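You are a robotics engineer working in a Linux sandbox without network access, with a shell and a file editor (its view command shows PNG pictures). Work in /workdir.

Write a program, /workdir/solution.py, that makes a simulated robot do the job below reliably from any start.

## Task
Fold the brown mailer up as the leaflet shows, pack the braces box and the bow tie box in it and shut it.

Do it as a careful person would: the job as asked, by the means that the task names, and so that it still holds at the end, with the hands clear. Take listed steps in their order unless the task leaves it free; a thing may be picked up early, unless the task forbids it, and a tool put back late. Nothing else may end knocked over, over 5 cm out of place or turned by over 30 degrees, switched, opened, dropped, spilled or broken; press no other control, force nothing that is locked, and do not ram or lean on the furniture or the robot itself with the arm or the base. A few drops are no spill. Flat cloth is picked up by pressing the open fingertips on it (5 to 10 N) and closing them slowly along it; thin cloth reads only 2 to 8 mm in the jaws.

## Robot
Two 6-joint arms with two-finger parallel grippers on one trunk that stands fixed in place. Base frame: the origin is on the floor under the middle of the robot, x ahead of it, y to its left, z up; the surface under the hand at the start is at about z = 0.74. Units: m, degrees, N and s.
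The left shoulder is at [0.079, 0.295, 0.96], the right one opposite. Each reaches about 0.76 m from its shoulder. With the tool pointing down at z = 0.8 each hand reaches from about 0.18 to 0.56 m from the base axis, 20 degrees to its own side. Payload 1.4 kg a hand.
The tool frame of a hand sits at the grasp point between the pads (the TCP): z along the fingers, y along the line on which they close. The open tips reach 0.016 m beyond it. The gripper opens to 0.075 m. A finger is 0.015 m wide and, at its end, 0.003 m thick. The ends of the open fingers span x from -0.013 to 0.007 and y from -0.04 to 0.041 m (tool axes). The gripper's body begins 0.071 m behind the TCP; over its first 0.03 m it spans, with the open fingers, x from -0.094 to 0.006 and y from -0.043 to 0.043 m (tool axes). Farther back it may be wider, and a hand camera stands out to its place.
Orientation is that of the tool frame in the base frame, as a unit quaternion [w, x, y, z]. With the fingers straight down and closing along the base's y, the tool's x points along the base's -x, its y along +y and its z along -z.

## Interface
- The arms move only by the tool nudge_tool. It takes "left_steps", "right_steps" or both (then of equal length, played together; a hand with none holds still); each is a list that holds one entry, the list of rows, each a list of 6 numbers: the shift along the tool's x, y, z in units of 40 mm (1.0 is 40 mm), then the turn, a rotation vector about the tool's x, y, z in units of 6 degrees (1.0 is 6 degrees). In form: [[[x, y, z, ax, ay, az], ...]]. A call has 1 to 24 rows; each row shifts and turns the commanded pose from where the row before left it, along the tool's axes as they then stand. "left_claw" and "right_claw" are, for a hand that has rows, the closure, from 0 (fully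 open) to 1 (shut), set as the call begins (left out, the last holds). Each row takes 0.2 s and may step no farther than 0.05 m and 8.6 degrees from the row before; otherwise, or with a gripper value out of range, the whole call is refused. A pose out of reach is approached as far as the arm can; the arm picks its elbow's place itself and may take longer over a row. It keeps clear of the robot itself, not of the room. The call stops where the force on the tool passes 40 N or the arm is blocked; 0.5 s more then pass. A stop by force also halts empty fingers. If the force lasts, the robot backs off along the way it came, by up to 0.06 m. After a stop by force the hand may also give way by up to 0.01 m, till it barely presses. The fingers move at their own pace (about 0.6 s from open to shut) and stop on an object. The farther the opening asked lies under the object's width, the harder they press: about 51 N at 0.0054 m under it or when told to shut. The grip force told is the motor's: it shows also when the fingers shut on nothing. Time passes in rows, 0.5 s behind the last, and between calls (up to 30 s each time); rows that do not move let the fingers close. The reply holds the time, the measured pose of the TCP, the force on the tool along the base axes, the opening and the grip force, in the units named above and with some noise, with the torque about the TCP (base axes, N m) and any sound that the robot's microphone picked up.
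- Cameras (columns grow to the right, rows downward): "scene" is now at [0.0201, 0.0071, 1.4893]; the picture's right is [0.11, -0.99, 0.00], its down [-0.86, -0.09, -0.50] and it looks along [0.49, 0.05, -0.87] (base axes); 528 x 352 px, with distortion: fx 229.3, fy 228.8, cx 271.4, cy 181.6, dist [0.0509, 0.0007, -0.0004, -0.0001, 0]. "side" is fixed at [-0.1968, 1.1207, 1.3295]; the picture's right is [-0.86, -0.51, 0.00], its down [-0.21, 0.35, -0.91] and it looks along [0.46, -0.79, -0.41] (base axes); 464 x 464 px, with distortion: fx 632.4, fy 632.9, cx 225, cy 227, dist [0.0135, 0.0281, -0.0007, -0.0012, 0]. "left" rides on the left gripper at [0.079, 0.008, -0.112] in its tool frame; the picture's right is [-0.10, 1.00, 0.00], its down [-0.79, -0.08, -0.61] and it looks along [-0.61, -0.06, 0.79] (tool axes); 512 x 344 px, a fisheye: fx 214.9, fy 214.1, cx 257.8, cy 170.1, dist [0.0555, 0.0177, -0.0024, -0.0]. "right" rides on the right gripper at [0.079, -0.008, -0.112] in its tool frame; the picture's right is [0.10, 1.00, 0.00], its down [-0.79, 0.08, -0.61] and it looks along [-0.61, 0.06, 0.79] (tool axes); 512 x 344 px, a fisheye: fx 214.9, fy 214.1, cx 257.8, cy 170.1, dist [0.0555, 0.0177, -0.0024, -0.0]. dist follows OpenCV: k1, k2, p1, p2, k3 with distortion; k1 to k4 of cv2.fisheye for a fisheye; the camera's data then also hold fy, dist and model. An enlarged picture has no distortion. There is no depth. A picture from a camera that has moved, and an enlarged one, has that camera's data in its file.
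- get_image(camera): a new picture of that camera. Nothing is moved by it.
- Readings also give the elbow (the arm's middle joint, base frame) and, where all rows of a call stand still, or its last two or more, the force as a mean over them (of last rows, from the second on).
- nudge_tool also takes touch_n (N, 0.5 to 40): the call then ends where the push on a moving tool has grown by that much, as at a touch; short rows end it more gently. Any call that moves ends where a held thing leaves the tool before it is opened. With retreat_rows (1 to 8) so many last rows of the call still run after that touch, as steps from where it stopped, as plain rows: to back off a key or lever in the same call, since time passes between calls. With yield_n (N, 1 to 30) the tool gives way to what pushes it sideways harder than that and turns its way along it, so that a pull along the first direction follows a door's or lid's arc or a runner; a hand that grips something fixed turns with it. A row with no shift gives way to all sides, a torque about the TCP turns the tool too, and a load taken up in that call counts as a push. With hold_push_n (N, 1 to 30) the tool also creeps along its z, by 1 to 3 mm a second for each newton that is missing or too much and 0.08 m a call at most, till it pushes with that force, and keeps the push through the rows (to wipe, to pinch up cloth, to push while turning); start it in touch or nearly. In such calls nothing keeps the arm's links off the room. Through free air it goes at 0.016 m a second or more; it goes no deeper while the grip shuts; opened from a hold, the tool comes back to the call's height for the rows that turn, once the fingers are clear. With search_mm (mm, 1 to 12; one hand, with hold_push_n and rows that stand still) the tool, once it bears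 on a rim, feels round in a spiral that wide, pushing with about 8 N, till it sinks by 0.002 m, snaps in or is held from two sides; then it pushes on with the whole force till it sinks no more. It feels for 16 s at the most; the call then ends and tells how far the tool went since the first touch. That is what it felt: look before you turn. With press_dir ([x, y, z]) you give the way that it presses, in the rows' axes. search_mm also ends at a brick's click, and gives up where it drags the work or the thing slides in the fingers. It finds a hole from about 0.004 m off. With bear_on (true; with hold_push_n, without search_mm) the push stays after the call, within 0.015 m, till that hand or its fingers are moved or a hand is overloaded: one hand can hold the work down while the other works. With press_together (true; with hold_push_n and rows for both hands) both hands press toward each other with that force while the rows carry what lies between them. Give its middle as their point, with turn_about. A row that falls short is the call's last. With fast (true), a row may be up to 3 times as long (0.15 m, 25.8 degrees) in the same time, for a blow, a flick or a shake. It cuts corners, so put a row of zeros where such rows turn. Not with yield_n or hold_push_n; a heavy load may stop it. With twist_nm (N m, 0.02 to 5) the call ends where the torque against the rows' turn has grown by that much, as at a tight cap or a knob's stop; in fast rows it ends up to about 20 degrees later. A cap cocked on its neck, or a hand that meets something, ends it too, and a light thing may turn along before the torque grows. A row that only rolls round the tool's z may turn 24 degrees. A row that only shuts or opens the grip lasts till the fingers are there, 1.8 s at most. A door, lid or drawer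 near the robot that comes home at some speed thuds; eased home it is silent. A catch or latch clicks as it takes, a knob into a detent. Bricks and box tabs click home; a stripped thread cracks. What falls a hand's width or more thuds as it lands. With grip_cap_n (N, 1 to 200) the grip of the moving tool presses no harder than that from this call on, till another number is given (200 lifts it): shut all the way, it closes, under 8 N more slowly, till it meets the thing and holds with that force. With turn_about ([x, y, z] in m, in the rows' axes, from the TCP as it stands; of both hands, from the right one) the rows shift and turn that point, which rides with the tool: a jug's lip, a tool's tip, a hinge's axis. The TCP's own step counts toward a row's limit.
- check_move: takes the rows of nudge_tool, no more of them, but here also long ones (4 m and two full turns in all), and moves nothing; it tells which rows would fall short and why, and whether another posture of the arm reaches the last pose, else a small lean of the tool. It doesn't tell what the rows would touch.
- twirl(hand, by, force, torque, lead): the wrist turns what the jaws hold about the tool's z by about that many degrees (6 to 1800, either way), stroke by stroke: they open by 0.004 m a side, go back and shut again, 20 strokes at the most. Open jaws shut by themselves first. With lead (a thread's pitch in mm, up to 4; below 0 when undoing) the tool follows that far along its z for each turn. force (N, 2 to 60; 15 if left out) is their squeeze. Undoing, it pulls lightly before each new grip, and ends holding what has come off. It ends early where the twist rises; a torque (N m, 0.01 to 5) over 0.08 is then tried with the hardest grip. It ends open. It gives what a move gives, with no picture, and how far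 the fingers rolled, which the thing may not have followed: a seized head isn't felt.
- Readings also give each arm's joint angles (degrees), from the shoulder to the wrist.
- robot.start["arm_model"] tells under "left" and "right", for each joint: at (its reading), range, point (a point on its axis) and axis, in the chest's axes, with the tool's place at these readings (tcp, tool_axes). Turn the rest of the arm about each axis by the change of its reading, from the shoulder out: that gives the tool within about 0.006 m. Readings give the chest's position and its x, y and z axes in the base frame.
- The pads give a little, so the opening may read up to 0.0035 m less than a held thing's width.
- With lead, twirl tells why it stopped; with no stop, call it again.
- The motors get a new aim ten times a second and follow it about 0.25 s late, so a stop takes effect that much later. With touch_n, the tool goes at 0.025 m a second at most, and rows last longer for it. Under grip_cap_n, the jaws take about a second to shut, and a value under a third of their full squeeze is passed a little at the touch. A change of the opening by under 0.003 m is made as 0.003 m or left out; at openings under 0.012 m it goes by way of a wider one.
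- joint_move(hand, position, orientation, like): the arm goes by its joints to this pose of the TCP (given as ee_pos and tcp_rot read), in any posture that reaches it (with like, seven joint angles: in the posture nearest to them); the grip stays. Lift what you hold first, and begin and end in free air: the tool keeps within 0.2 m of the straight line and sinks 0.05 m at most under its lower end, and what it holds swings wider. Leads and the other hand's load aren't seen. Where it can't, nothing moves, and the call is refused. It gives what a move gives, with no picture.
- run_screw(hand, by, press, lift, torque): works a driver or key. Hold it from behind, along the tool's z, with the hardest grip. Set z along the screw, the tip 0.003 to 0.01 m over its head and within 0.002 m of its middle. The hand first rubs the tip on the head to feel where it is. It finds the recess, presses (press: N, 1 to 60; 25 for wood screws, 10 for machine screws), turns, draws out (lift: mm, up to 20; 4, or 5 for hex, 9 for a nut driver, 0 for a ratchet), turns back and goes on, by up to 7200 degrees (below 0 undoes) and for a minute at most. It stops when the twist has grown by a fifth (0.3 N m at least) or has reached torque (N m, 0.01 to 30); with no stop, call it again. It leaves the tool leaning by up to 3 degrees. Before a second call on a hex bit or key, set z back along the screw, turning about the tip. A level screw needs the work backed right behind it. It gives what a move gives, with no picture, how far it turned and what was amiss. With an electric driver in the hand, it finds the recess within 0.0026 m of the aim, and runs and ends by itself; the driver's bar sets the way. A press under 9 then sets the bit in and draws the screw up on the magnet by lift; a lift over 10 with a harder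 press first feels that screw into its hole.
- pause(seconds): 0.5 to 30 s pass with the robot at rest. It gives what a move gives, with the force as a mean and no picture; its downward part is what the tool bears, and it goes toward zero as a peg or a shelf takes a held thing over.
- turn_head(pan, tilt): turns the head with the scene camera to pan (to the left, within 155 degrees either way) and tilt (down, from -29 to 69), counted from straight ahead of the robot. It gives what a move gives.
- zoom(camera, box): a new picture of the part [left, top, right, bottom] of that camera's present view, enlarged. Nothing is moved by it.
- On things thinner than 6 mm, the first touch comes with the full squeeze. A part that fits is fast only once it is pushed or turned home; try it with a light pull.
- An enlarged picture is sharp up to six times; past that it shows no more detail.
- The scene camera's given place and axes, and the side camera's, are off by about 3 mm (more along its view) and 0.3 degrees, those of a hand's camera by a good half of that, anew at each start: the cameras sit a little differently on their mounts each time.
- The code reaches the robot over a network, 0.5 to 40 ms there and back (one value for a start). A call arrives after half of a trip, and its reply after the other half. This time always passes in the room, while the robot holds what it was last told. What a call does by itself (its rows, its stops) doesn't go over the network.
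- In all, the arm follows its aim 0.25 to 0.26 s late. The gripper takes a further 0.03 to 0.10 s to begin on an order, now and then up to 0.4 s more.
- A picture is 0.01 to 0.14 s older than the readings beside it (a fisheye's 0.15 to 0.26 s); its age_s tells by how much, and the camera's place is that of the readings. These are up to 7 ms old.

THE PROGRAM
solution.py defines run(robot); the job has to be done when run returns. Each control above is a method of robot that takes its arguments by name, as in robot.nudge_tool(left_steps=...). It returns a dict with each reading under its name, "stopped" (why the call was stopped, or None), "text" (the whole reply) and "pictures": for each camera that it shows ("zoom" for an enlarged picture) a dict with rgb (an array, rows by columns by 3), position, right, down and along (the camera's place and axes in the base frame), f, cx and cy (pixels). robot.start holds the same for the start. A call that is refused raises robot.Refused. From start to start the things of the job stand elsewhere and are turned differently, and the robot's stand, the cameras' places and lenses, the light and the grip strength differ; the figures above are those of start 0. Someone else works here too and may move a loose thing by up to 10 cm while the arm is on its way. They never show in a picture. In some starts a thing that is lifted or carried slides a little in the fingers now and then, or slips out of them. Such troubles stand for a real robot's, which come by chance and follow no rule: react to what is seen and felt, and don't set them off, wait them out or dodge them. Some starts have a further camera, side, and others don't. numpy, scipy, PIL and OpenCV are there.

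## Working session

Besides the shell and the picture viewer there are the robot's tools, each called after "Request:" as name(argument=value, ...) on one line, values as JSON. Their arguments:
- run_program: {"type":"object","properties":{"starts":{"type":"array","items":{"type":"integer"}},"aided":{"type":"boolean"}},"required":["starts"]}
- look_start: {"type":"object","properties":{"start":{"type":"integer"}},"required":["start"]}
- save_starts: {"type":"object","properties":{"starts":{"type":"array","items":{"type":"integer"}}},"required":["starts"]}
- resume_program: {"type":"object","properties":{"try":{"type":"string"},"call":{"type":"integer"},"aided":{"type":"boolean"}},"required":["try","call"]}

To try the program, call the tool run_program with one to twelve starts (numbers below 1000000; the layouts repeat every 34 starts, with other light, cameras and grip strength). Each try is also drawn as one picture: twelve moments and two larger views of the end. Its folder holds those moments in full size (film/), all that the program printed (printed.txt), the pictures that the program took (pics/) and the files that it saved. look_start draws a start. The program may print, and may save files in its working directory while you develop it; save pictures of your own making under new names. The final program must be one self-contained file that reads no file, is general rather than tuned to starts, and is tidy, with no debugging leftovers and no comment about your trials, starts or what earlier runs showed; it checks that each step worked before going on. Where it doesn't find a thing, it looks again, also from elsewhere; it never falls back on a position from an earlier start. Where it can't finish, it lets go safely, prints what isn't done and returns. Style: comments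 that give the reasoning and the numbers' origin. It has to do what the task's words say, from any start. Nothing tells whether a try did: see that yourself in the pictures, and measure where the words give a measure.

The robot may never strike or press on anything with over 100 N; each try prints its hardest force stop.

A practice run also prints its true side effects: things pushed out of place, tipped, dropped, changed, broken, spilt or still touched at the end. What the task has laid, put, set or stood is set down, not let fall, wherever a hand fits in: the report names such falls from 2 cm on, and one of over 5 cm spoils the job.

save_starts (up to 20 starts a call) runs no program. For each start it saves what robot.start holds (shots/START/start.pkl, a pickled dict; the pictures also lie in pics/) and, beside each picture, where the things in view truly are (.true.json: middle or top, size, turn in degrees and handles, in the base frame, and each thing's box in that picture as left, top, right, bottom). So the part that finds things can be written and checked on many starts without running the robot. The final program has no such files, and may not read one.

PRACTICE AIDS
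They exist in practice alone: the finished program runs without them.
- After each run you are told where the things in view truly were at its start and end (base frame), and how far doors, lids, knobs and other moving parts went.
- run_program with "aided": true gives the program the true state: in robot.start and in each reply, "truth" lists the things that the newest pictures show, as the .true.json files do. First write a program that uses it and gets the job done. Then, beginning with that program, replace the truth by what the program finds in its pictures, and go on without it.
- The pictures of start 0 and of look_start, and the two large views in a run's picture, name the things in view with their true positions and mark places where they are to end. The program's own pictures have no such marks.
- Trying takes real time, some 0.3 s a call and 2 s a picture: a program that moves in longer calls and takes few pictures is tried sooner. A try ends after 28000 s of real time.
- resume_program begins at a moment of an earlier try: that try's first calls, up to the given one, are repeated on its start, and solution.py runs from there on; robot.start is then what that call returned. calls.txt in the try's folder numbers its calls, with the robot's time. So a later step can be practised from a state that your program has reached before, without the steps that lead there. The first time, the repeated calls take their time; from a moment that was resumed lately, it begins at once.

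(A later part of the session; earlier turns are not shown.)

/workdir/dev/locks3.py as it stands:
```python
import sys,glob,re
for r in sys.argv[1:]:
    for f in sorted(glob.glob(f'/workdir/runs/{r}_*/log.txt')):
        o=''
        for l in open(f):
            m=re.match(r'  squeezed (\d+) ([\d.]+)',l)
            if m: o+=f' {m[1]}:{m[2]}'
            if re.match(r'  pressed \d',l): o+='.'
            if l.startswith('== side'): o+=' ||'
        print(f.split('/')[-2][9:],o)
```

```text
truly, parts that move: brown mailer left inner wall turns from 90 (shut) to 0 (open) degrees: 0 at the start, -0.1 to 99.7 on the way, 92.4 at the end; brown mailer right front ear turns from 90 (shut) to 0 (open) degrees: -0 at the start, -27.9 to 148.1 on the way, 89.5 at the end; brown mailer left wall top turns from 90 (shut) to 0 (open) degrees: 0 at the start, 0 to 99.4 on the way, 86.9 at the end; brown mailer right inner wall turns from 90 (shut) to 0 (open) degrees: 0 at the start, -1.9 to 109.6 on the way, 97.6 at the end; brown mailer right wall top turns from 90 (shut) to 0 (open) degrees: 0 at the start, -0.2 to 98.4 on the way, 81.7 at the end; brown mailer right outer wall turns from 90 (shut) to 0 (open) degrees: -0 at the start, -0.2 to 90.4 on the way, 89.6 at the end; brown mailer right back ear turns from 90 (shut) to 0 (open) degrees: 0 at the start, -49.5 to 140.2 on the way, 89.5 at the end; brown mailer back wall turns from 90 (shut) to 0 (open) degrees: -0 at the start, -0.2 to 153.4 on the way, 91.2 at the end

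start 54: the program ran to its end; ended at 981 s after 653 calls; force stops 1, the hardest at 40 N; side effects: none; picture: runs/109_start54/film.png
truly, at the start (base frame, m): brown mailer middle [0.427, 0.084, 0.741], turned -65.0 degrees; braces box middle [0.435, -0.225, 0.749], turned -173.0 degrees; brown mailer inside top [0.431, 0.086, 0.743], turned -65.0 degrees; bow tie box middle [0.479, 0.365, 0.749], turned 11.0 degrees; brown mailer front wall middle [0.348, 0.047, 0.741], turned to 0.0 degrees (shut 90.0, open 0.0); brown mailer right front ear middle [0.397, -0.056, 0.741], turned to -0.0 degrees (shut 90.0, open 0.0); brown mailer left front ear middle [0.301, 0.152, 0.741], turned to -0.0 degrees (shut 90.0, open 0.0); brown mailer left outer wall middle [0.375, 0.196, 0.741], turned to -0.0 degrees (shut 90.0, open 0.0); brown mailer left wall top middle [0.361, 0.227, 0.741], turned to 0.0 degrees (shut 90.0, open 0.0); brown mailer left inner wall middle [0.347, 0.257, 0.741], turned to 0.0 degrees (shut 90.0, open 0.0); brown mailer right outer wall middle [0.479, -0.029, 0.741], turned to -0.0 degrees (shut 90.0, open 0.0); brown mailer left back ear middle [0.456, 0.224, 0.741], turned to 0.0 degrees (shut 90.0, open 0.0); brown mailer right wall top middle [0.493, -0.059, 0.741], turned to 0.0 degrees (shut 90.0, open 0.0); brown mailer right inner wall middle [0.507, -0.09, 0.741], turned to 0.0 degrees (shut 90.0, open 0.0); brown mailer back wall middle [0.506, 0.121, 0.741], turned to -0.0 degrees (shut 90.0, open 0.0); brown mailer right back ear middle [0.553, 0.016, 0.741], turned to 0.0 degrees (shut 90.0, open 0.0)
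truly, at the end (base frame, m): brown mailer middle [0.384, 0.007, 0.741], turned -91.0 degrees; braces box middle [0.384, 0.005, 0.752], turned -91.0 degrees; brown mailer inside top [0.388, 0.007, 0.743], turned -91.0 degrees; bow tie box middle [0.383, 0.01, 0.77], turned -91.0 degrees; brown mailer left wall top middle [0.386, 0.097, 0.803], turned to 89.3 degrees (shut 90.0, open 0.0); brown mailer left front ear middle [0.354, 0.098, 0.771], turned to 89.5 degrees (shut 90.0, open 0.0); brown mailer left outer wall middle [0.386, 0.1, 0.772], turned to 89.5 degrees (shut 90.0, open 0.0); brown mailer right wall top middle [0.383, -0.083, 0.803], turned to 90.2 degrees (shut 90.0, open 0.0); brown mailer left inner wall middle [0.386, 0.093, 0.773], turned to 90.0 degrees (shut 90.0, open 0.0); brown mailer left lid wing middle [0.386, 0.088, 0.778], turned to 93.2 degrees (shut 90.0, open 0.0); brown mailer left back ear middle [0.417, 0.097, 0.77], turned to 89.5 degrees (shut 90.0, open 0.0); brown mailer right front ear middle [0.351, -0.083, 0.771], turned to 89.5 degrees (shut 90.0, open 0.0); brown mailer right outer wall middle [0.383, -0.087, 0.772], turned to 89.5 degrees (shut 90.0, open 0.0); brown mailer right inner wall middle [0.383, -0.079, 0.773], turned to 89.2 degrees (shut 90.0, open 0.0); brown mailer right lid wing middle [0.383, -0.074, 0.778], turned to 93.1 degrees (shut 90.0, open 0.0); brown mailer right back ear middle [0.414, -0.084, 0.77], turned to 89.5 degrees (shut 90.0, open 0.0)
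truly, parts that move: brown mailer front wall turns from 90 (shut) to 0 (open) degrees: 0 at the start, 0 to 142.1 on the way, 89.2 at the end; brown mailer right front ear turns from 90 (shut) to 0 (open) degrees: -0 at the start, -15.8 to 149.8 on the way, 89.5 at the end; brown mailer left front ear turns from 90 (shut) to 0 (open) degrees: -0 at the start, -7.4 to 145.7 on the way, 89.5 at the end; brown mailer left outer wall turns from 90 (shut) to 0 (open) degrees: -0 at the start, -0.1 to 90.4 on the way, 89.5 at the end; brown mailer left wall top turns from 90 (shut) to 0 (open) degrees: 0 at the start, -0.2 to 99 on the way, 89.3 at the end; brown mailer left inner wall turns from 90 (shut) to 0 (open) degrees: 0 at the start, 0 to 109.2 on the way, 90 at the end; brown mailer right outer wall turns from 90 (shut) to 0 (open) degrees: -0 at the start, -0.2 to 90.4 on the way, 89.5 at the end; brown mailer left back ear turns from 90 (shut) to 0 (open) degrees: 0 at the start, -47.7 to 140.5 on the way, 89.5 at the end

start 55: the program ran to its end; ended at 970 s after 644 calls; force stops 1, the hardest at 40 N; side effects: none; picture: runs/109_start55/film.png
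truly, at the start (base frame, m): brown mailer middle [0.439, -0.086, 0.741], turned -85.0 degrees; braces box middle [0.559, -0.339, 0.749], turned -162.0 degrees; brown mailer inside top [0.443, -0.085, 0.743], turned -85.0 degrees; bow tie box middle [0.437, 0.261, 0.749], turned 67.0 degrees; brown mailer left front ear middle [0.344, 0.022, 0.741], turned to -0.0 degrees (shut 90.0, open 0.0); brown mailer left inner wall middle [0.423, 0.105, 0.741], turned to 0.0 degrees (shut 90.0, open 0.0); brown mailer left wall top middle [0.426, 0.072, 0.741], turned to 0.0 degrees (shut 90.0, open 0.0); brown mailer left outer wall middle [0.428, 0.038, 0.741], turned to -0.0 degrees (shut 90.0, open 0.0); brown mailer front wall middle [0.353, -0.093, 0.741], turned to 0.0 degrees (shut 90.0, open 0.0); brown mailer left back ear middle [0.515, 0.036, 0.741], turned to 0.0 degrees (shut 90.0, open 0.0); brown mailer back wall middle [0.526, -0.078, 0.741], turned to -0.0 degrees (shut 90.0, open 0.0); brown mailer left lid wing middle [0.603, 0.033, 0.741], turned to 0.0 degrees (shut 90.0, open 0.0); brown mailer right front ear middle [0.363, -0.207, 0.741], turned to -0.0 degrees (shut 90.0, open 0.0); brown mailer right outer wall middle [0.45, -0.209, 0.741], turned to -0.0 degrees (shut 90.0, open 0.0); brown mailer lid middle [0.611, -0.071, 0.741], turned to -0.0 degrees (shut 90.0, open 0.0); brown mailer right inner wall middle [0.455, -0.276, 0.741], turned to 0.0 degrees (shut 90.0, open 0.0)
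truly, at the end (base frame, m): brown mailer middle [0.381, 0.001, 0.741], turned -90.0 degrees; braces box middle [0.379, 0.002, 0.752], turned -89.0 degrees; brown mailer inside top [0.385, 0.002, 0.743], turned -90.0 degrees; bow tie box middle [0.38, 0.003, 0.77], turned -90.0 degrees; brown mailer left wall top middle [0.38, 0.092, 0.803], turned to 88.4 degrees (shut 90.0, open 0.0); brown mailer right wall top middle [0.381, -0.089, 0.803], turned to 89.5 degrees (shut 90.0, open 0.0); brown mailer left front ear middle [0.348, 0.092, 0.771], turned to 89.5 degrees (shut 90.0, open 0.0); brown mailer left outer wall middle [0.38, 0.095, 0.772], turned to 89.5 degrees (shut 90.0, open 0.0); brown mailer left inner wall middle [0.38, 0.088, 0.773], turned to 90.9 degrees (shut 90.0, open 0.0); brown mailer left lid wing middle [0.381, 0.082, 0.778], turned to 93.0 degrees (shut 90.0, open 0.0); brown mailer right front ear middle [0.349, -0.089, 0.771], turned to 89.5 degrees (shut 90.0, open 0.0); brown mailer left back ear middle [0.411, 0.092, 0.77], turned to 89.5 degrees (shut 90.0, open 0.0); brown mailer right outer wall middle [0.381, -0.092, 0.772], turned to 89.5 degrees (shut 90.0, open 0.0); brown mailer right inner wall middle [0.381, -0.085, 0.773], turned to 89.9 degrees (shut 90.0, open 0.0); brown mailer right lid wing middle [0.382, -0.079, 0.778], turned to 93.4 degrees (shut 90.0, open 0.0); brown mailer right back ear middle [0.412, -0.089, 0.77], turned to 89.5 degrees (shut 90.0, open 0.0)
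truly, parts that move: brown mailer left front ear turns from 90 (shut) to 0 (open) degrees: -0 at the start, -13.1 to 145.1 on the way, 89.5 at the end; brown mailer left inner wall turns from 90 (shut) to 0 (open) degrees: 0 at the start, 0 to 108.8 on the way, 90.9 at the end; brown mailer left wall top turns from 90 (shut) to 0 (open) degrees: 0 at the start, 0 to 98.5 on the way, 88.4 at the end; brown mailer left outer wall turns from 90 (shut) to 0 (open) degrees: -0 at the start, -0 to 90.4 on the way, 89.5 at the end; brown mailer front wall turns from 90 (shut) to 0 (open) degrees: 0 at the start, 0 to 144.3 on the way, 89.2 at the end; brown mailer left back ear turns from 90 (shut) to 0 (open) degrees: 0 at the start, -46.9 to 138.5 on the way, 89.5 at the end; brown mailer back wall turns from 90 (shut) to 0 (open) degrees: -0 at the start, -0.2 to 153.2 on the way, 91.2 at the end; brown mailer left lid wing turns from 90 (shut) to 0 (open) degrees: 0 at the start, 0 to 157.5 on the way, 93 at the end

start 56: the program ran to its end; ended at 937 s after 601 calls; force stops 0; side effects: none; picture: runs/109_start56/film.png
truly, at the start (base frame, m): brown mailer middle [0.406, -0.064, 0.741], turned 33.0 degrees; braces box middle [0.365, -0.403, 0.749], turned -88.0 degrees; brown mailer inside top [0.404, -0.061, 0.743], turned 33.0 degrees; bow tie box middle [0.398, 0.392, 0.749], turned 108.0 degrees; brown mailer left front ear middle [0.356, -0.198, 0.741], turned to -0.0 degrees (shut 90.0, open 0.0); brown mailer left outer wall middle [0.302, -0.131, 0.741], turned to -0.0 degrees (shut 90.0, open 0.0); brown mailer left wall top middle [0.273, -0.149, 0.741], turned to 0.0 degrees (shut 90.0, open 0.0); brown mailer front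 wall middle [0.453, -0.137, 0.741], turned to 0.0 degrees (shut 90.0, open 0.0); brown mailer left inner wall middle [0.245, -0.167, 0.741], turned to 0.0 degrees (shut 90.0, open 0.0); brown mailer left back ear middle [0.263, -0.054, 0.741], turned to 0.0 degrees (shut 90.0, open 0.0); brown mailer back wall middle [0.359, 0.009, 0.741], turned to -0.0 degrees (shut 90.0, open 0.0); brown mailer tuck flap middle [0.268, 0.15, 0.741], turned to -0.0 degrees (shut 90.0, open 0.0); brown mailer lid middle [0.313, 0.081, 0.741], turned to -0.0 degrees (shut 90.0, open 0.0); brown mailer left lid wing middle [0.224, 0.025, 0.741], turned to 0.0 degrees (shut 90.0, open 0.0); brown mailer right front ear middle [0.549, -0.074, 0.741], turned to -0.0 degrees (shut 90.0, open 0.0); brown mailer right lid wing middle [0.4, 0.138, 0.741], turned to 0.0 degrees (shut 90.0, open 0.0)
truly, at the end (base frame, m): brown mailer middle [0.385, -0.007, 0.741], turned -91.0 degrees; braces box middle [0.387, -0.01, 0.752], turned 89.0 degrees; brown mailer inside top [0.389, -0.007, 0.743], turned -91.0 degrees; bow tie box middle [0.387, -0.005, 0.77], turned 89.0 degrees; brown mailer right wall top middle [0.384, -0.097, 0.803], turned to 88.8 degrees (shut 90.0, open 0.0); brown mailer left wall top middle [0.387, 0.083, 0.802], turned to 93.6 degrees (shut 90.0, open 0.0); brown mailer left front ear middle [0.355, 0.084, 0.771], turned to 89.5 degrees (shut 90.0, open 0.0); brown mailer right front ear middle [0.352, -0.096, 0.771], turned to 89.5 degrees (shut 90.0, open 0.0); brown mailer left outer wall middle [0.387, 0.087, 0.772], turned to 89.6 degrees (shut 90.0, open 0.0); brown mailer right outer wall middle [0.384, -0.1, 0.772], turned to 89.5 degrees (shut 90.0,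 open 0.0); brown mailer right inner wall middle [0.384, -0.093, 0.773], turned to 90.5 degrees (shut 90.0, open 0.0); brown mailer left inner wall middle [0.387, 0.08, 0.772], turned to 85.7 degrees (shut 90.0, open 0.0); brown mailer right lid wing middle [0.385, -0.088, 0.778], turned to 92.5 degrees (shut 90.0, open 0.0); brown mailer left lid wing middle [0.387, 0.074, 0.778], turned to 93.2 degrees (shut 90.0, open 0.0); brown mailer right back ear middle [0.415, -0.097, 0.77], turned to 89.5 degrees (shut 90.0, open 0.0); brown mailer left back ear middle [0.418, 0.083, 0.77], turned to 89.5 degrees (shut 90.0, open 0.0)
truly, parts that move: brown mailer left front ear turns from 90 (shut) to 0 (open) degrees: -0 at the start, -20.1 to 145.8 on the way, 89.5 at the end; brown mailer left outer wall turns from 90 (shut) to 0 (open) degrees: -0 at the start, -0 to 90.4 on the way, 89.6 at the end; brown mailer left wall top turns from 90 (shut) to 0 (open) degrees: 0 at the start, -0.2 to 98.5 on the way, 93.6 at the end; brown mailer front wall turns from 90 (shut) to 0 (open) degrees: 0 at the start, 0 to 146.6 on the way, 89.2 at the end; brown mailer left inner wall turns from 90 (shut) to 0 (open) degrees: 0 at the start, 0 to 109.5 on the way, 85.7 at the end; brown mailer left back ear turns from 90 (shut) to 0 (open) degrees: 0 at the start, -48 to 141.4 on the way, 89.5 at the end; brown mailer back wall turns from 90 (shut) to 0 (open) degrees: -0 at the start, -2 to 153.7 on the way, 91.2 at the end; brown mailer tuck flap turns from 90 (shut) to 0 (open) degrees: -0 at the start, -0.2 to 144.4 on the way, 88.4 at the end

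start 57: the program ran to its end; ended at 944 s after 618 calls; force stops 1, the hardest at 40 N; side effects: none; picture: runs/109_start57/film.png
truly, at the start (base frame, m): brown mailer middle [0.317, 0.029, 0.741], turned -60.0 degrees; braces box middle [0.439, -0.297, 0.749], turned 148.0 degrees; brown mailer inside top [0.32, 0.031, 0.743], turned -60.0 degrees; bow tie box middle [0.42, 0.385, 0.749], turned 136.0 degrees; brown mailer left back ear middle [0.333, 0.172, 0.741], turned to 0.0 degrees (shut 90.0, open 0.0); brown mailer left lid wing middle [0.414, 0.207, 0.741], turned to 0.0 degrees (shut 90.0, open 0.0); brown mailer right front ear middle [0.301, -0.113, 0.741], turned to -0.0 degrees (shut 90.0, open 0.0); brown mailer left wall top middle [0.237, 0.165, 0.741], turned to 0.0 degrees (shut 90.0, open 0.0); brown mailer left inner wall middle [0.22, 0.194, 0.741], turned to 0.0 degrees (shut 90.0, open 0.0); brown mailer left outer wall middle [0.254, 0.136, 0.741], turned to -0.0 degrees (shut 90.0, open 0.0); brown mailer front wall middle [0.242, -0.015, 0.741], turned to 0.0 degrees (shut 90.0, open 0.0); brown mailer right outer wall middle [0.379, -0.078, 0.741], turned to -0.0 degrees (shut 90.0, open 0.0); brown mailer right wall top middle [0.397, -0.107, 0.741], turned to 0.0 degrees (shut 90.0, open 0.0); brown mailer back wall middle [0.392, 0.073, 0.741], turned to -0.0 degrees (shut 90.0, open 0.0); brown mailer lid middle [0.466, 0.116, 0.741], turned to -0.0 degrees (shut 90.0, open 0.0); brown mailer right inner wall middle [0.413, -0.136, 0.741], turned to 0.0 degrees (shut 90.0, open 0.0)
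truly, at the end (base frame, m): brown mailer middle [0.381, 0.008, 0.741], turned -89.0 degrees; braces box middle [0.381, 0.008, 0.752], turned -89.0 degrees; brown mailer inside top [0.385, 0.008, 0.743], turned -89.0 degrees; bow tie box middle [0.38, 0.013, 0.77], turned 91.0 degrees; brown mailer left wall top middle [0.379, 0.098, 0.803], turned to 90.2 degrees (shut 90.0, open 0.0); brown mailer right wall top middle [0.383, -0.082, 0.802], turned to 91.4 degrees (shut 90.0, open 0.0); brown mailer left front ear middle [0.347, 0.098, 0.771], turned to 89.5 degrees (shut 90.0, open 0.0); brown mailer left outer wall middle [0.379, 0.102, 0.772], turned to 89.5 degrees (shut 90.0, open 0.0); brown mailer right front ear middle [0.351, -0.083, 0.771], turned to 89.5 degrees (shut 90.0, open 0.0); brown mailer right outer wall middle [0.383, -0.085, 0.772], turned to 89.6 degrees (shut 90.0, open 0.0); brown mailer left inner wall middle [0.379, 0.095, 0.772], turned to 89.1 degrees (shut 90.0, open 0.0); brown mailer left lid wing middle [0.38, 0.089, 0.778], turned to 93.6 degrees (shut 90.0, open 0.0); brown mailer right inner wall middle [0.383, -0.078, 0.772], turned to 88.0 degrees (shut 90.0, open 0.0); brown mailer right lid wing middle [0.384, -0.073, 0.778], turned to 93.2 degrees (shut 90.0, open 0.0); brown mailer left back ear middle [0.41, 0.099, 0.77], turned to 89.5 degrees (shut 90.0, open 0.0); brown mailer right back ear middle [0.414, -0.081, 0.77], turned to 89.5 degrees (shut 90.0, open 0.0)
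truly, parts that move: brown mailer left back ear turns from 90 (shut) to 0 (open) degrees: 0 at the start, -48.5 to 141.9 on the way, 89.5 at the end; brown mailer left lid wing turns from 90 (shut) to 0 (open) degrees: 0 at the start, 0 to 158.3 on the way, 93.6 at the end; brown mailer right front ear turns from 90 (shut) to 0 (open) degrees: -0 at the start, -27.4 to 146.9 on the way, 89.5 at the end; brown mailer left wall top turns from 90 (shut) to 0 (open) degrees: 0 at the start, -0.1 to 99.1 on the way, 90.2 at the end; brown mailer left inner wall turns from 90 (shut) to 0 (open) degrees: 0 at the start, -0.1 to 108.3 on the way, 89.1 at the end; brown mailer left outer wall turns from 90 (shut) to 0 (open) degrees: -0 at the start, -0 to 90.4 on the way, 89.5 at the end; brown mailer front wall turns from 90 (shut) to 0 (open) degrees: 0 at the start, 0 to 146.3 on the way, 89.2 at the end; brown mailer right outer wall turns from 90 (shut) to 0 (open) degrees: -0 at the start, -0.2 to 90.4 on the way, 89.6 at the end

start 58: the program ran to its end; ended at 903 s after 588 calls; force stops 1, the hardest at 40 N; side effects: none; picture: runs/109_start58/film.png
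truly, at the start (base frame, m): brown mailer middle [0.359, 0.016, 0.741], turned -64.0 degrees; braces box middle [0.31, -0.264, 0.749], turned 125.0 degrees; brown mailer inside top [0.363, 0.017, 0.743], turned -64.0 degrees; bow tie box middle [0.415, 0.281, 0.749], turned 70.0 degrees; brown mailer left outer wall middle [0.305, 0.127, 0.741], turned to -0.0 degrees (shut 90.0, open 0.0); brown mailer right front ear middle [0.333, -0.125, 0.741], turned to -0.0 degrees (shut 90.0, open 0.0); brown mailer left wall top middle [0.29, 0.157, 0.741], turned to 0.0 degrees (shut 90.0, open 0.0); brown mailer left inner wall middle [0.275, 0.187, 0.741], turned to 0.0 degrees (shut 90.0, open 0.0); brown mailer left back ear middle [0.386, 0.156, 0.741], turned to 0.0 degrees (shut 90.0, open 0.0); brown mailer left front ear middle [0.232, 0.081, 0.741], turned to -0.0 degrees (shut 90.0, open 0.0); brown mailer front wall middle [0.282, -0.023, 0.741], turned to 0.0 degrees (shut 90.0, open 0.0); brown mailer right outer wall middle [0.414, -0.096, 0.741], turned to -0.0 degrees (shut 90.0, open 0.0); brown mailer right wall top middle [0.429, -0.126, 0.741], turned to 0.0 degrees (shut 90.0, open 0.0); brown mailer right inner wall middle [0.444, -0.156, 0.741], turned to 0.0 degrees (shut 90.0, open 0.0); brown mailer back wall middle [0.438, 0.054, 0.741], turned to -0.0 degrees (shut 90.0, open 0.0); brown mailer left lid wing middle [0.469, 0.186, 0.741], turned to 0.0 degrees (shut 90.0, open 0.0)
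truly, at the end (base frame, m): brown mailer middle [0.389, -0.002, 0.741], turned -96.0 degrees; braces box middle [0.391, -0.003, 0.752], turned -95.0 degrees; brown mailer inside top [0.393, -0.003, 0.743], turned -96.0 degrees; bow tie box middle [0.389, -0.001, 0.77], turned -95.0 degrees; brown mailer left wall top middle [0.398, 0.087, 0.802], turned to 93.8 degrees (shut 90.0, open 0.0); brown mailer right wall top middle [0.38, -0.092, 0.803], turned to 86.8 degrees (shut 90.0, open 0.0); brown mailer left front ear middle [0.366, 0.091, 0.771], turned to 89.5 degrees (shut 90.0, open 0.0); brown mailer left outer wall middle [0.398, 0.091, 0.772], turned to 89.6 degrees (shut 90.0, open 0.0); brown mailer right outer wall middle [0.379, -0.095, 0.772], turned to 89.6 degrees (shut 90.0, open 0.0); brown mailer right front ear middle [0.348, -0.089, 0.771], turned to 89.5 degrees (shut 90.0, open 0.0); brown mailer left inner wall middle [0.398, 0.084, 0.772], turned to 85.5 degrees (shut 90.0, open 0.0); brown mailer left lid wing middle [0.398, 0.078, 0.778], turned to 93.4 degrees (shut 90.0, open 0.0); brown mailer right inner wall middle [0.38, -0.088, 0.773], turned to 92.5 degrees (shut 90.0, open 0.0); brown mailer right lid wing middle [0.381, -0.083, 0.778], turned to 93.1 degrees (shut 90.0, open 0.0); brown mailer right back ear middle [0.411, -0.095, 0.77], turned to 89.5 degrees (shut 90.0, open 0.0); brown mailer left back ear middle [0.429, 0.084, 0.77], turned to 89.5 degrees (shut 90.0, open 0.0)
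truly, parts that move: brown mailer left outer wall turns from 90 (shut) to 0 (open) degrees: -0 at the start, -0.1 to 90.4 on the way, 89.6 at the end; brown mailer right front ear turns from 90 (shut) to 0 (open) degrees: -0 at the start, -20 to 146.1 on the way, 89.5 at the end; brown mailer left wall top turns from 90 (shut) to 0 (open) degrees: 0 at the start, 0 to 98.3 on the way, 93.8 at the end; brown mailer left inner wall turns from 90 (shut) to 0 (open) degrees: 0 at the start, 0 to 99.1 on the way, 85.5 at the end; brown mailer left back ear turns from 90 (shut) to 0 (open) degrees: 0 at the start, -49.5 to 140.6 on the way, 89.5 at the end; brown mailer left front ear turns from 90 (shut) to 0 (open) degrees: -0 at the start, -11.9 to 146.1 on the way, 89.5 at the end; brown mailer front wall turns from 90 (shut) to 0 (open) degrees: 0 at the start, 0 to 143.6 on the way, 89.2 at the end; brown mailer right outer wall turns from 90 (shut) to 0 (open) degrees: -0 at the start, -0.3 to 90.4 on the way, 89.6 at the end

start 59: the program ran to its end; ended at 921 s after 597 calls; force stops 0; side effects: none; picture: runs/109_start59/film.png
truly, at the start (base frame, m): brown mailer middle [0.412, -0.033, 0.741], turned -60.0 degrees; braces box middle [0.482, -0.405, 0.749], turned 30.0 degrees; brown mailer inside top [0.416, -0.031, 0.743], turned -60.0 degrees; bow tie box middle [0.352, 0.284, 0.749], turned -55.0 degrees; brown mailer left wall top middle [0.334, 0.104, 0.741], turned to 0.0 degrees (shut 90.0, open 0.0); brown mailer left outer wall middle [0.351, 0.075, 0.741], turned to -0.0 degrees (shut 90.0, open 0.0); brown mailer left inner wall middle [0.318, 0.133, 0.741], turned to 0.0 degrees (shut 90.0, open 0.0); brown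 mailer left front ear middle [0.281, 0.024, 0.741], turned to -0.0 degrees (shut 90.0, open 0.0); brown mailer left back ear middle [0.43, 0.109, 0.741], turned to 0.0 degrees (shut 90.0, open 0.0); brown mailer front wall middle [0.337, -0.076, 0.741], turned to 0.0 degrees (shut 90.0, open 0.0); brown mailer right front ear middle [0.395, -0.175, 0.741], turned to -0.0 degrees (shut 90.0, open 0.0); brown mailer back wall middle [0.488, 0.01, 0.741], turned to -0.0 degrees (shut 90.0, open 0.0); brown mailer right outer wall middle [0.474, -0.141, 0.741], turned to -0.0 degrees (shut 90.0, open 0.0); brown mailer left lid wing middle [0.511, 0.144, 0.741], turned to 0.0 degrees (shut 90.0, open 0.0); brown mailer right wall top middle [0.491, -0.17, 0.741], turned to 0.0 degrees (shut 90.0, open 0.0); brown mailer right inner wall middle [0.507, -0.199, 0.741], turned to 0.0 degrees (shut 90.0, open 0.0)
truly, at the end (base frame, m): brown mailer middle [0.377, 0.007, 0.741], turned -91.0 degrees; braces box middle [0.376, 0.004, 0.752], turned 89.0 degrees; brown mailer inside top [0.381, 0.007, 0.743], turned -91.0 degrees; bow tie box middle [0.377, 0.007, 0.77], turned -92.0 degrees; brown mailer left wall top middle [0.379, 0.097, 0.802], turned to 93.4 degrees (shut 90.0, open 0.0); brown mailer right wall top middle [0.375, -0.083, 0.802], turned to 90.7 degrees (shut 90.0, open 0.0); brown mailer left front ear middle [0.347, 0.098, 0.771], turned to 89.5 degrees (shut 90.0, open 0.0); brown mailer left outer wall middle [0.379, 0.101, 0.772], turned to 89.6 degrees (shut 90.0, open 0.0); brown mailer right front ear middle [0.343, -0.082, 0.771], turned to 89.5 degrees (shut 90.0, open 0.0); brown mailer right outer wall middle [0.375, -0.086, 0.772], turned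 to 89.5 degrees (shut 90.0, open 0.0); brown mailer left inner wall middle [0.379, 0.094, 0.772], turned to 86.0 degrees (shut 90.0, open 0.0); brown mailer left lid wing middle [0.379, 0.088, 0.778], turned to 93.6 degrees (shut 90.0, open 0.0); brown mailer right inner wall middle [0.375, -0.079, 0.772], turned to 88.6 degrees (shut 90.0, open 0.0); brown mailer left back ear middle [0.41, 0.097, 0.77], turned to 89.5 degrees (shut 90.0, open 0.0); brown mailer right lid wing middle [0.376, -0.073, 0.778], turned to 93.9 degrees (shut 90.0, open 0.0); brown mailer right back ear middle [0.406, -0.084, 0.77], turned to 89.5 degrees (shut 90.0, open 0.0)
truly, parts that move: brown mailer left wall top turns from 90 (shut) to 0 (open) degrees: 0 at the start, -0.1 to 99.3 on the way, 93.4 at the end; brown mailer left outer wall turns from 90 (shut) to 0 (open) degrees: -0 at the start, -0.1 to 90.4 on the way, 89.6 at the end; brown mailer left inner wall turns from 90 (shut) to 0 (open) degrees: 0 at the start, 0 to 108.4 on the way, 86 at the end; brown mailer left front ear turns from 90 (shut) to 0 (open) degrees: -0 at the start, -20.4 to 149.1 on the way, 89.5 at the end; brown mailer left back ear turns from 90 (shut) to 0 (open) degrees: 0 at the start, -47.4 to 138.5 on the way, 89.5 at the end; brown mailer front wall turns from 90 (shut) to 0 (open) degrees: 0 at the start, 0 to 146.6 on the way, 89.2 at the end; brown mailer right front ear turns from 90 (shut) to 0 (open) degrees: -0 at the start, -27.9 to 147.7 on the way, 89.5 at the end; brown mailer back wall turns from 90 (shut) to 0 (open) degrees: -0 at the start, -0.2 to 153.6 on the way, 91.2 at the end

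start 63: the program ran to its end; ended at 945 s after 609 calls; force stops 1, the hardest at 40 N; side effects: none; picture: runs/109_start63/film.png
truly, at the start (base frame, m): brown mailer middle [0.49, -0.205, 0.741], turned 38.0 degrees; braces box middle [0.405, -0.464, 0.749], turned -39.0 degrees; brown mailer inside top [0.488, -0.202, 0.743], turned 38.0 degrees; bow tie box middle [0.497, 0.14, 0.749], turned -120.0 degrees; brown mailer left inner wall middle [0.34, -0.323, 0.741], turned to 0.0 degrees (shut 90.0, open 0.0); brown mailer left wall top middle [0.366, -0.303, 0.741], turned to 0.0 degrees (shut 90.0, open 0.0); brown mailer left outer wall middle [0.393, -0.282, 0.741], turned to -0.0 degrees (shut 90.0, open 0.0); brown mailer left front ear middle [0.452, -0.344, 0.741], turned to -0.0 degrees (shut 90.0, open 0.0); brown mailer left back ear middle [0.347, -0.209, 0.741], turned to 0.0 degrees (shut 90.0, open 0.0); brown mailer tuck flap middle [0.334, -0.005, 0.741], turned to -0.0 degrees (shut 90.0, open 0.0)
truly, at the end (base frame, m): brown mailer middle [0.385, 0.006, 0.741], turned -91.0 degrees; braces box middle [0.383, 0.005, 0.752], turned 88.0 degrees; brown mailer inside top [0.389, 0.006, 0.743], turned -91.0 degrees; bow tie box middle [0.387, 0.009, 0.77], turned 89.0 degrees; brown mailer left wall top middle [0.387, 0.097, 0.802], turned to 93.5 degrees (shut 90.0, open 0.0); brown mailer right wall top middle [0.382, -0.084, 0.803], turned to 81.8 degrees (shut 90.0, open 0.0); brown mailer left front ear middle [0.355, 0.097, 0.771], turned to 89.5 degrees (shut 90.0, open 0.0); brown mailer left outer wall middle [0.387, 0.1, 0.772], turned to 89.6 degrees (shut 90.0, open 0.0); brown mailer left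 inner wall middle [0.387, 0.093, 0.772], turned to 85.8 degrees (shut 90.0, open 0.0); brown mailer left lid wing middle [0.387, 0.087, 0.778], turned to 93.5 degrees (shut 90.0, open 0.0); brown mailer right front ear middle [0.35, -0.083, 0.771], turned to 89.5 degrees (shut 90.0, open 0.0); brown mailer right outer wall middle [0.382, -0.087, 0.772], turned to 89.6 degrees (shut 90.0, open 0.0); brown mailer left back ear middle [0.418, 0.096, 0.77], turned to 89.5 degrees (shut 90.0, open 0.0); brown mailer right inner wall middle [0.382, -0.08, 0.773], turned to 97.4 degrees (shut 90.0, open 0.0); brown mailer right lid wing middle [0.383, -0.074, 0.778], turned to 93.5 degrees (shut 90.0, open 0.0); brown mailer right back ear middle [0.413, -0.084, 0.77], turned to 89.5 degrees (shut 90.0, open 0.0)
truly, parts that move: brown mailer left inner wall turns from 90 (shut) to 0 (open) degrees: 0 at the start, 0 to 99.4 on the way, 85.8 at the end; brown mailer left wall top turns from 90 (shut) to 0 (open) degrees: 0 at the start, -0.1 to 98.4 on the way, 93.5 at the end; brown mailer left outer wall turns from 90 (shut) to 0 (open) degrees: -0 at the start, -0 to 90.4 on the way, 89.6 at the end; brown mailer left front ear turns from 90 (shut) to 0 (open) degrees: -0 at the start, -19.5 to 146.6 on the way, 89.5 at the end; brown mailer left back ear turns from 90 (shut) to 0 (open) degrees: 0 at the start, -48.3 to 140.2 on the way, 89.5 at the end; brown mailer tuck flap turns from 90 (shut) to 0 (open) degrees: -0 at the start, -0 to 145.7 on the way, 88.5 at the end; brown mailer front wall turns from 90 (shut) to 0 (open) degrees: 0 at the start, 0 to 146.2 on the way, 89.2 at the end; brown mailer left lid wing turns from 90 (shut) to 0 (open) degrees: 0 at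 the start, 0 to 158.2 on the way, 93.5 at the end
```

```bash
cd /workdir; W=130 dev/S 109 'TROUBLE|  end|down False|lit|sights'; python3 dev/locks3.py 109; grep -h "force on the tool\|force" runs/109_start*/log.txt | grep '>>' | cut -c1-200 | head -20
```

```text
[49] close call 637 t 985  
  sights [8, 8]
  sights [8, 8]
  lit 94.3
  end [383,3,0 y-95 t0] B=91 lid=91 tuck=88 rw=93 lw=94 F=89
  lit 112.4
[51] close call 619 t 958  
  sights [8, 8]
  sights [8, 8]
  lit 96.2
  end [377,-5,0 y-91 t0] B=91 lid=91 tuck=88 rw=94 lw=93 F=89
  lit 111.5
[52] close call 626 t 954  
  sights [8, 8]
  sights [8, 8]
  lit 93.8
  end [367,7,0 y-92 t0] B=91 lid=91 tuck=88 rw=93 lw=93 F=89
  lit 112.1
[54] close call 653 t 981  
  sights [8, 8]
  sights [8, 8]
  lit 92.9
  end [384,7,0 y-91 t0] B=91 lid=91 tuck=88 rw=93 lw=93 F=89
  lit 111.1
[55] close call 644 t 970  
  sights [8, 8]
  sights [8, 8]
  lit 94.5
  end [381,1,0 y-90 t0] B=91 lid=91 tuck=88 rw=93 lw=93 F=89
  lit 112.2
[56] close call 601 t 937  
  sights [8, 8]
  sights [8, 8]
  lit 93.9
  end [385,-7,0 y-91 t0] B=91 lid=91 tuck=88 rw=92 lw=93 F=89
  lit 112.5
[57] close call 618 t 944  
  sights [8, 8]
  sights [8, 8]
  lit 93.4
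  end [381,8,0 y-89 t0] B=91 lid=91 tuck=88 rw=93 lw=94 F=89
  lit 113.2
[58] close call 588 t 903  
  sights [8, 8]
  sights [8, 8]
  lit 92.5
  end [389,-2,0 y-96 t0] B=91 lid=91 tuck=88 rw=93 lw=93 F=89
  lit 112.6
[59] close call 597 t 921  
  sights [8, 8]
  sights [8, 8]
  lit 92.7
  end [377,7,0 y-91 t0] B=91 lid=91 tuck=88 rw=94 lw=94 F=89
  lit 112.3
[63] close call 609 t 945  
  sights [8, 8]
  sights [8, 8]
  lit 93.9
  end [385,6,0 y-91 t0] B=91 lid=91 tuck=88 rw=94 lw=94 F=89
  lit 112.3
49  20:8.5...... || 20:13.5 30:9.7..... 12:8.8...... ||
51  20:14.4 30:8.8...... || 20:12.1 30:8.6...... ||
52  20:9.5.... || 20:8.8 ||
54  20:11.8 30:8.6...... || 20:8.6...... ||
55  20:8.7...... 30:8.7...... || 20:8.7...... ||
56  20:8.9...... || 20:12.7 30:8.6...... ||
57  20:8.9...... || 20:15.2 30:9.6...... ||
58  20:9.7..... || 20:8.8 ||
59  20:12.2 30:8.6...... || 20:9.0...... ||
63  20:8.9.... || 20:8.9 ||
   >> 496 stopped in row 1 (left hand): the force on the tool passed its limit a []
   >> 418 stopped in row 1 (left hand): the force on the tool passed its limit a []
   >> 434 stopped in row 1 (left hand): the force on the tool passed its limit a []
   >> 419 stopped in row 1 (left hand): the force on the tool passed its limit a []
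   >> 94 stopped in row 13 (left hand): the force on the tool passed its limit  []
   >> 408 stopped in row 1 (right hand): the force on the tool passed its limit  ['heard: click, click']
   >> 400 stopped in row 1 (left hand): the force on the tool passed its limit a []
```

```bash
cd /workdir; cat dev/harness.py; grep -h "near by" runs/1*_start*/log.txt runs/09*_start*/log.txt | python3 -c "
import sys,re
import numpy as np
L=[l.strip() for l in sys.stdin]
print(len(L))
for l in L:
    v=[float(x) for x in re.findall(r'-?\d+\.?\d*',l)]
    if v[0]<0.5 or np.hypot(v[1],v[2])>9: print(l)
"
```

```text
import sys,os,pickle,re,builtins; sys.path[:0]=['/workdir/src','/workdir/dev']
import dbg
from dbg import log,Spy,start_no
from pack import *
def drive(robot,resume=None,until=None,extra=None,tries=1):
    """resume=(try,checkpoint); until: last step; extra: function of the job run after that"""
    r=Spy(robot); builtins.log=log; builtins.R=r
    import pack; pack.TRIES=tries
    if resume:
        n,j=pickle.load(open(f'/workdir/runs/{resume[0]}/ck_{resume[1]}.pkl','rb')); r.n=n; j.hands.robot=r; j.__class__=Packer
        if not hasattr(j,'locked'): j.locked=set()
        if 'dry' in os.getcwd(): robot.load(j)
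    else: j=Packer(r)
    builtins.J=j
    if 'dry' in os.getcwd():
        import drypatch; drypatch.patch(Job)
    if resume: j.track()
    def steps():
        skip=resume and (resume[2] if len(resume)>2 else resume[1])
        for name,*s in plan(j):
            if not skip: yield name,*s
            if name==skip: skip=None
            if name==until: break
        if extra: yield 'extra',extra,j
    for name,f,*a in steps():
        try: f(*a)
        except (Stopped,robot.Refused) as e:
            log('STOPPED',name,e,where_from(e))
            if 'dry' in os.getcwd(): print('STOPPED',name,e,where_from(e))
            return
        for ss,_ in getattr(j,'series',[]):
            for s_ in ss: s_.cam=None
        j.hands.robot=None; w=j.wide; j.wide=slim(w); vw=j.view; j.view=None; pickle.dump((r.n,j),open(f'ck_{name}.pkl','wb')); j.hands.robot=r; j.wide=w; j.view=vw
        log('==',name,'call',r.n,'t',round(r.last.get('time',0)))
def A(*ks): return ' '.join(f"{k}={R.a(k):.1f}" for k in ks if any(dbg.AB.get(n)==k for n in R.T))
def handsnap(hand,name,P,rad):
    if 'dry' in os.getcwd(): return
    s=J.hand_view(hand); c=s.cam; P=J.box*vec(*P); u,v=c.project(P)[0]; r=rad*c.f[0]/np.linalg.norm(P-c.pose.p); H,W=c.rgb.shape[:2]
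    p=R.zoom(camera=hand,box=[float(max(0,u-1.5*r)),float(max(0,v-r)),float(min(W,u+1.5*r)),float(min(H,v+r))])['pictures']['zoom']; cv2.imwrite(name+'.png',p['rgb'][:,:,::-1])
def T(*ks):
    t=R.T.get('brown mailer')
    return (f"[{t['centre'][0]*1000:.0f},{t['centre'][1]*1000:.0f},{t['centre'][2]*1000-741:.0f} y{t['yaw']:.0f} t{t['tilt']}] " if t else '')+' '.join(f"{k}={R.a(k):.0f}" for k in ks if any(dbg.AB.get(n)==k for n in R.T))
def snap(name,cam='side',P=(0,0,50),rad=170):
    if cam=='side' and 'side' not in R.start['pictures']: cam='scene'
    if 'dry' not in os.getcwd(): R.snap(cam,None if cam in HANDS else J.box*vec(*P),rad,name)
builtins.T=T; builtins.A=A; builtins.snap=snap
def cheat(j,off=(7.5,-3)):
    if 'dry' in os.getcwd(): return
    R.get_image(camera='scene'); t=R.T['brown mailer']; j.box=on_table(t['centre'][0]*1000+off[0],t['centre'][1]*1000+off[1],t['yaw'])
builtins.handsnap=handsnap
def DUMP(j,cam,angles={}):
    t=R.T.get('brown mailer')
    ab={n.replace('front wall','front').replace('back wall','back').replace('lid wing','wing').replace('tuck flap','tuck'):(n,k) for n,k in dbg.AB.items()}
    log('  track',np.r_[j.box.p[:2],j.box.yaw],T(),' '.join(f"{ab[c][1]}={a:.0f}"+(f"/{R.T[ab[c][0]]['now']:.0f}" if ab[c][0] in R.T else '') for c,a in angles.items()))
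    if not t: return
    pickle.dump(dict(rgb=cam.rgb,f=cam.f,centre=cam.centre,pose=cam.pose,box=j.box,folds=dict(j.folds),true=t,seen=list(R.seen),
        angles={n.replace('front wall','front').replace('back wall','back').replace('lid wing','wing').replace('tuck flap','tuck'):R.T[n]['now'] for n in R.T if n in dbg.AB},
        goods={n:R.T.get(n) for n in GOODS}),open(f'd_{R.n:03d}.pkl','wb'))
builtins.DUMP=DUMP

def slim(c):
    import copy; c=copy.copy(c); c.green_red=c.blue_red=c.table=c.looks_like=None; return c
import traceback
builtins.where_from=lambda e:[f'{x.name}:{x.lineno}' for x in traceback.extract_tb(e.__traceback__)][1:-1]
NAMES='survey calibrate park1 park2 place recal cock start_front start_back back front ear_left_front ear_right_front sq_front ear_left_back ear_right_back sq_back side_right side_left wing_right wing_left tuck pack1 pack2 close'.split()
def plan(j):
    for n,(_,*s) in zip(NAMES,j.steps()): yield n,*s
137
near by bow tie box 0.57 [-9.  -1.6  0. ] -2
near by bow tie box 0.54 [-9.1 -1.8  0. ] -4
near by bow tie box 0.55 [-9.  -1.3  0. ] 0
near by bow tie box 0.39 [-0.2  7.9  0. ] 0
near by braces box 0.65 [-9.6  1.8  0. ] 0
near by braces box 0.58 [-16.  -1.   0.] -1
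near by braces box 0.59 [-16.5  -0.7   0. ] 0
near by braces box 0.59 [-15.9  -0.9   0. ] -1
near by bow tie box 0.61 [-6.6 -7.1  0. ] -4
near by bow tie box 0.59 [-6.1  9.9  0. ] -2
```

```bash
cd /workdir; for f in $(grep -l "near by braces box 0.5[89] \[-1[56]" runs/1*_start*/log.txt runs/09*_start*/log.txt); do echo $f; grep -n -B6 -A8 "near by braces box 0.5[89] \[-1[56]" $f | cut -c1-170 | head -70; done; grep -h "near by" runs/10[189]_start*/log.txt | python3 -c "
import sys,re
import numpy as np
V=np.array([[float(x) for x in re.findall(r'-?\d+\.?\d*',l)] for l in sys.stdin])
print(len(V)); print(np.sort(V[:,0]).round(2)[:10]); print(np.sort(np.hypot(V[:,1],V[:,2])).round(1)[-15:]); print(np.sort(abs((V[:,4]+90)%180-90))[-10:])
"
```

```text
runs/109_start54/log.txt
8-  track [417.8  78.8 -64.8] [427,84,0 y-65 t0]  
9-  sights [8, 8]
10-  misfit 0.54
11-  cal [16] [423.1  83.4 740. ] -65.0510744023551 [427,84,0 y-65 t0] 
12-== calibrate call 62 t 48
13-  locate braces box 0.95 [ 432. -220.  740.]
14:  near by braces box 0.58 [-16.  -1.   0.] -1
15-  locate braces box 0.95 [ 432. -220.  740.]
16:  near by braces box 0.59 [-16.5  -0.7   0. ] 0
17-  locate braces box 0.94 [ 432. -220.  740.]
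18:  near by braces box 0.59 [-15.9  -0.9   0. ] -1
19-  locate braces box 0.94 [ 432. -220.  740.]
20-  near by braces box 0.6 [-3.8 -0.7  0. ] 0
21-  gap 51.6
22-  locate braces box 0.96 [ 428. -372.  740.]
23-== park1 call 94 t 78
24-  locate bow tie box 0.7 [472. 360. 740.]
25-  near by bow tie box 0.61 [-5.8  2.6  0. ] -2
26-  gap 54.0
100
[0.39 0.53 0.54 0.55 0.56 0.56 0.57 0.57 0.57 0.57]
[ 7.6  7.9  7.9  7.9  8.1  8.5  9.1  9.1  9.3  9.7  9.8 11.6 15.9 16.
 16.5]
[4. 4. 4. 5. 5. 5. 5. 6. 6. 7.]
```

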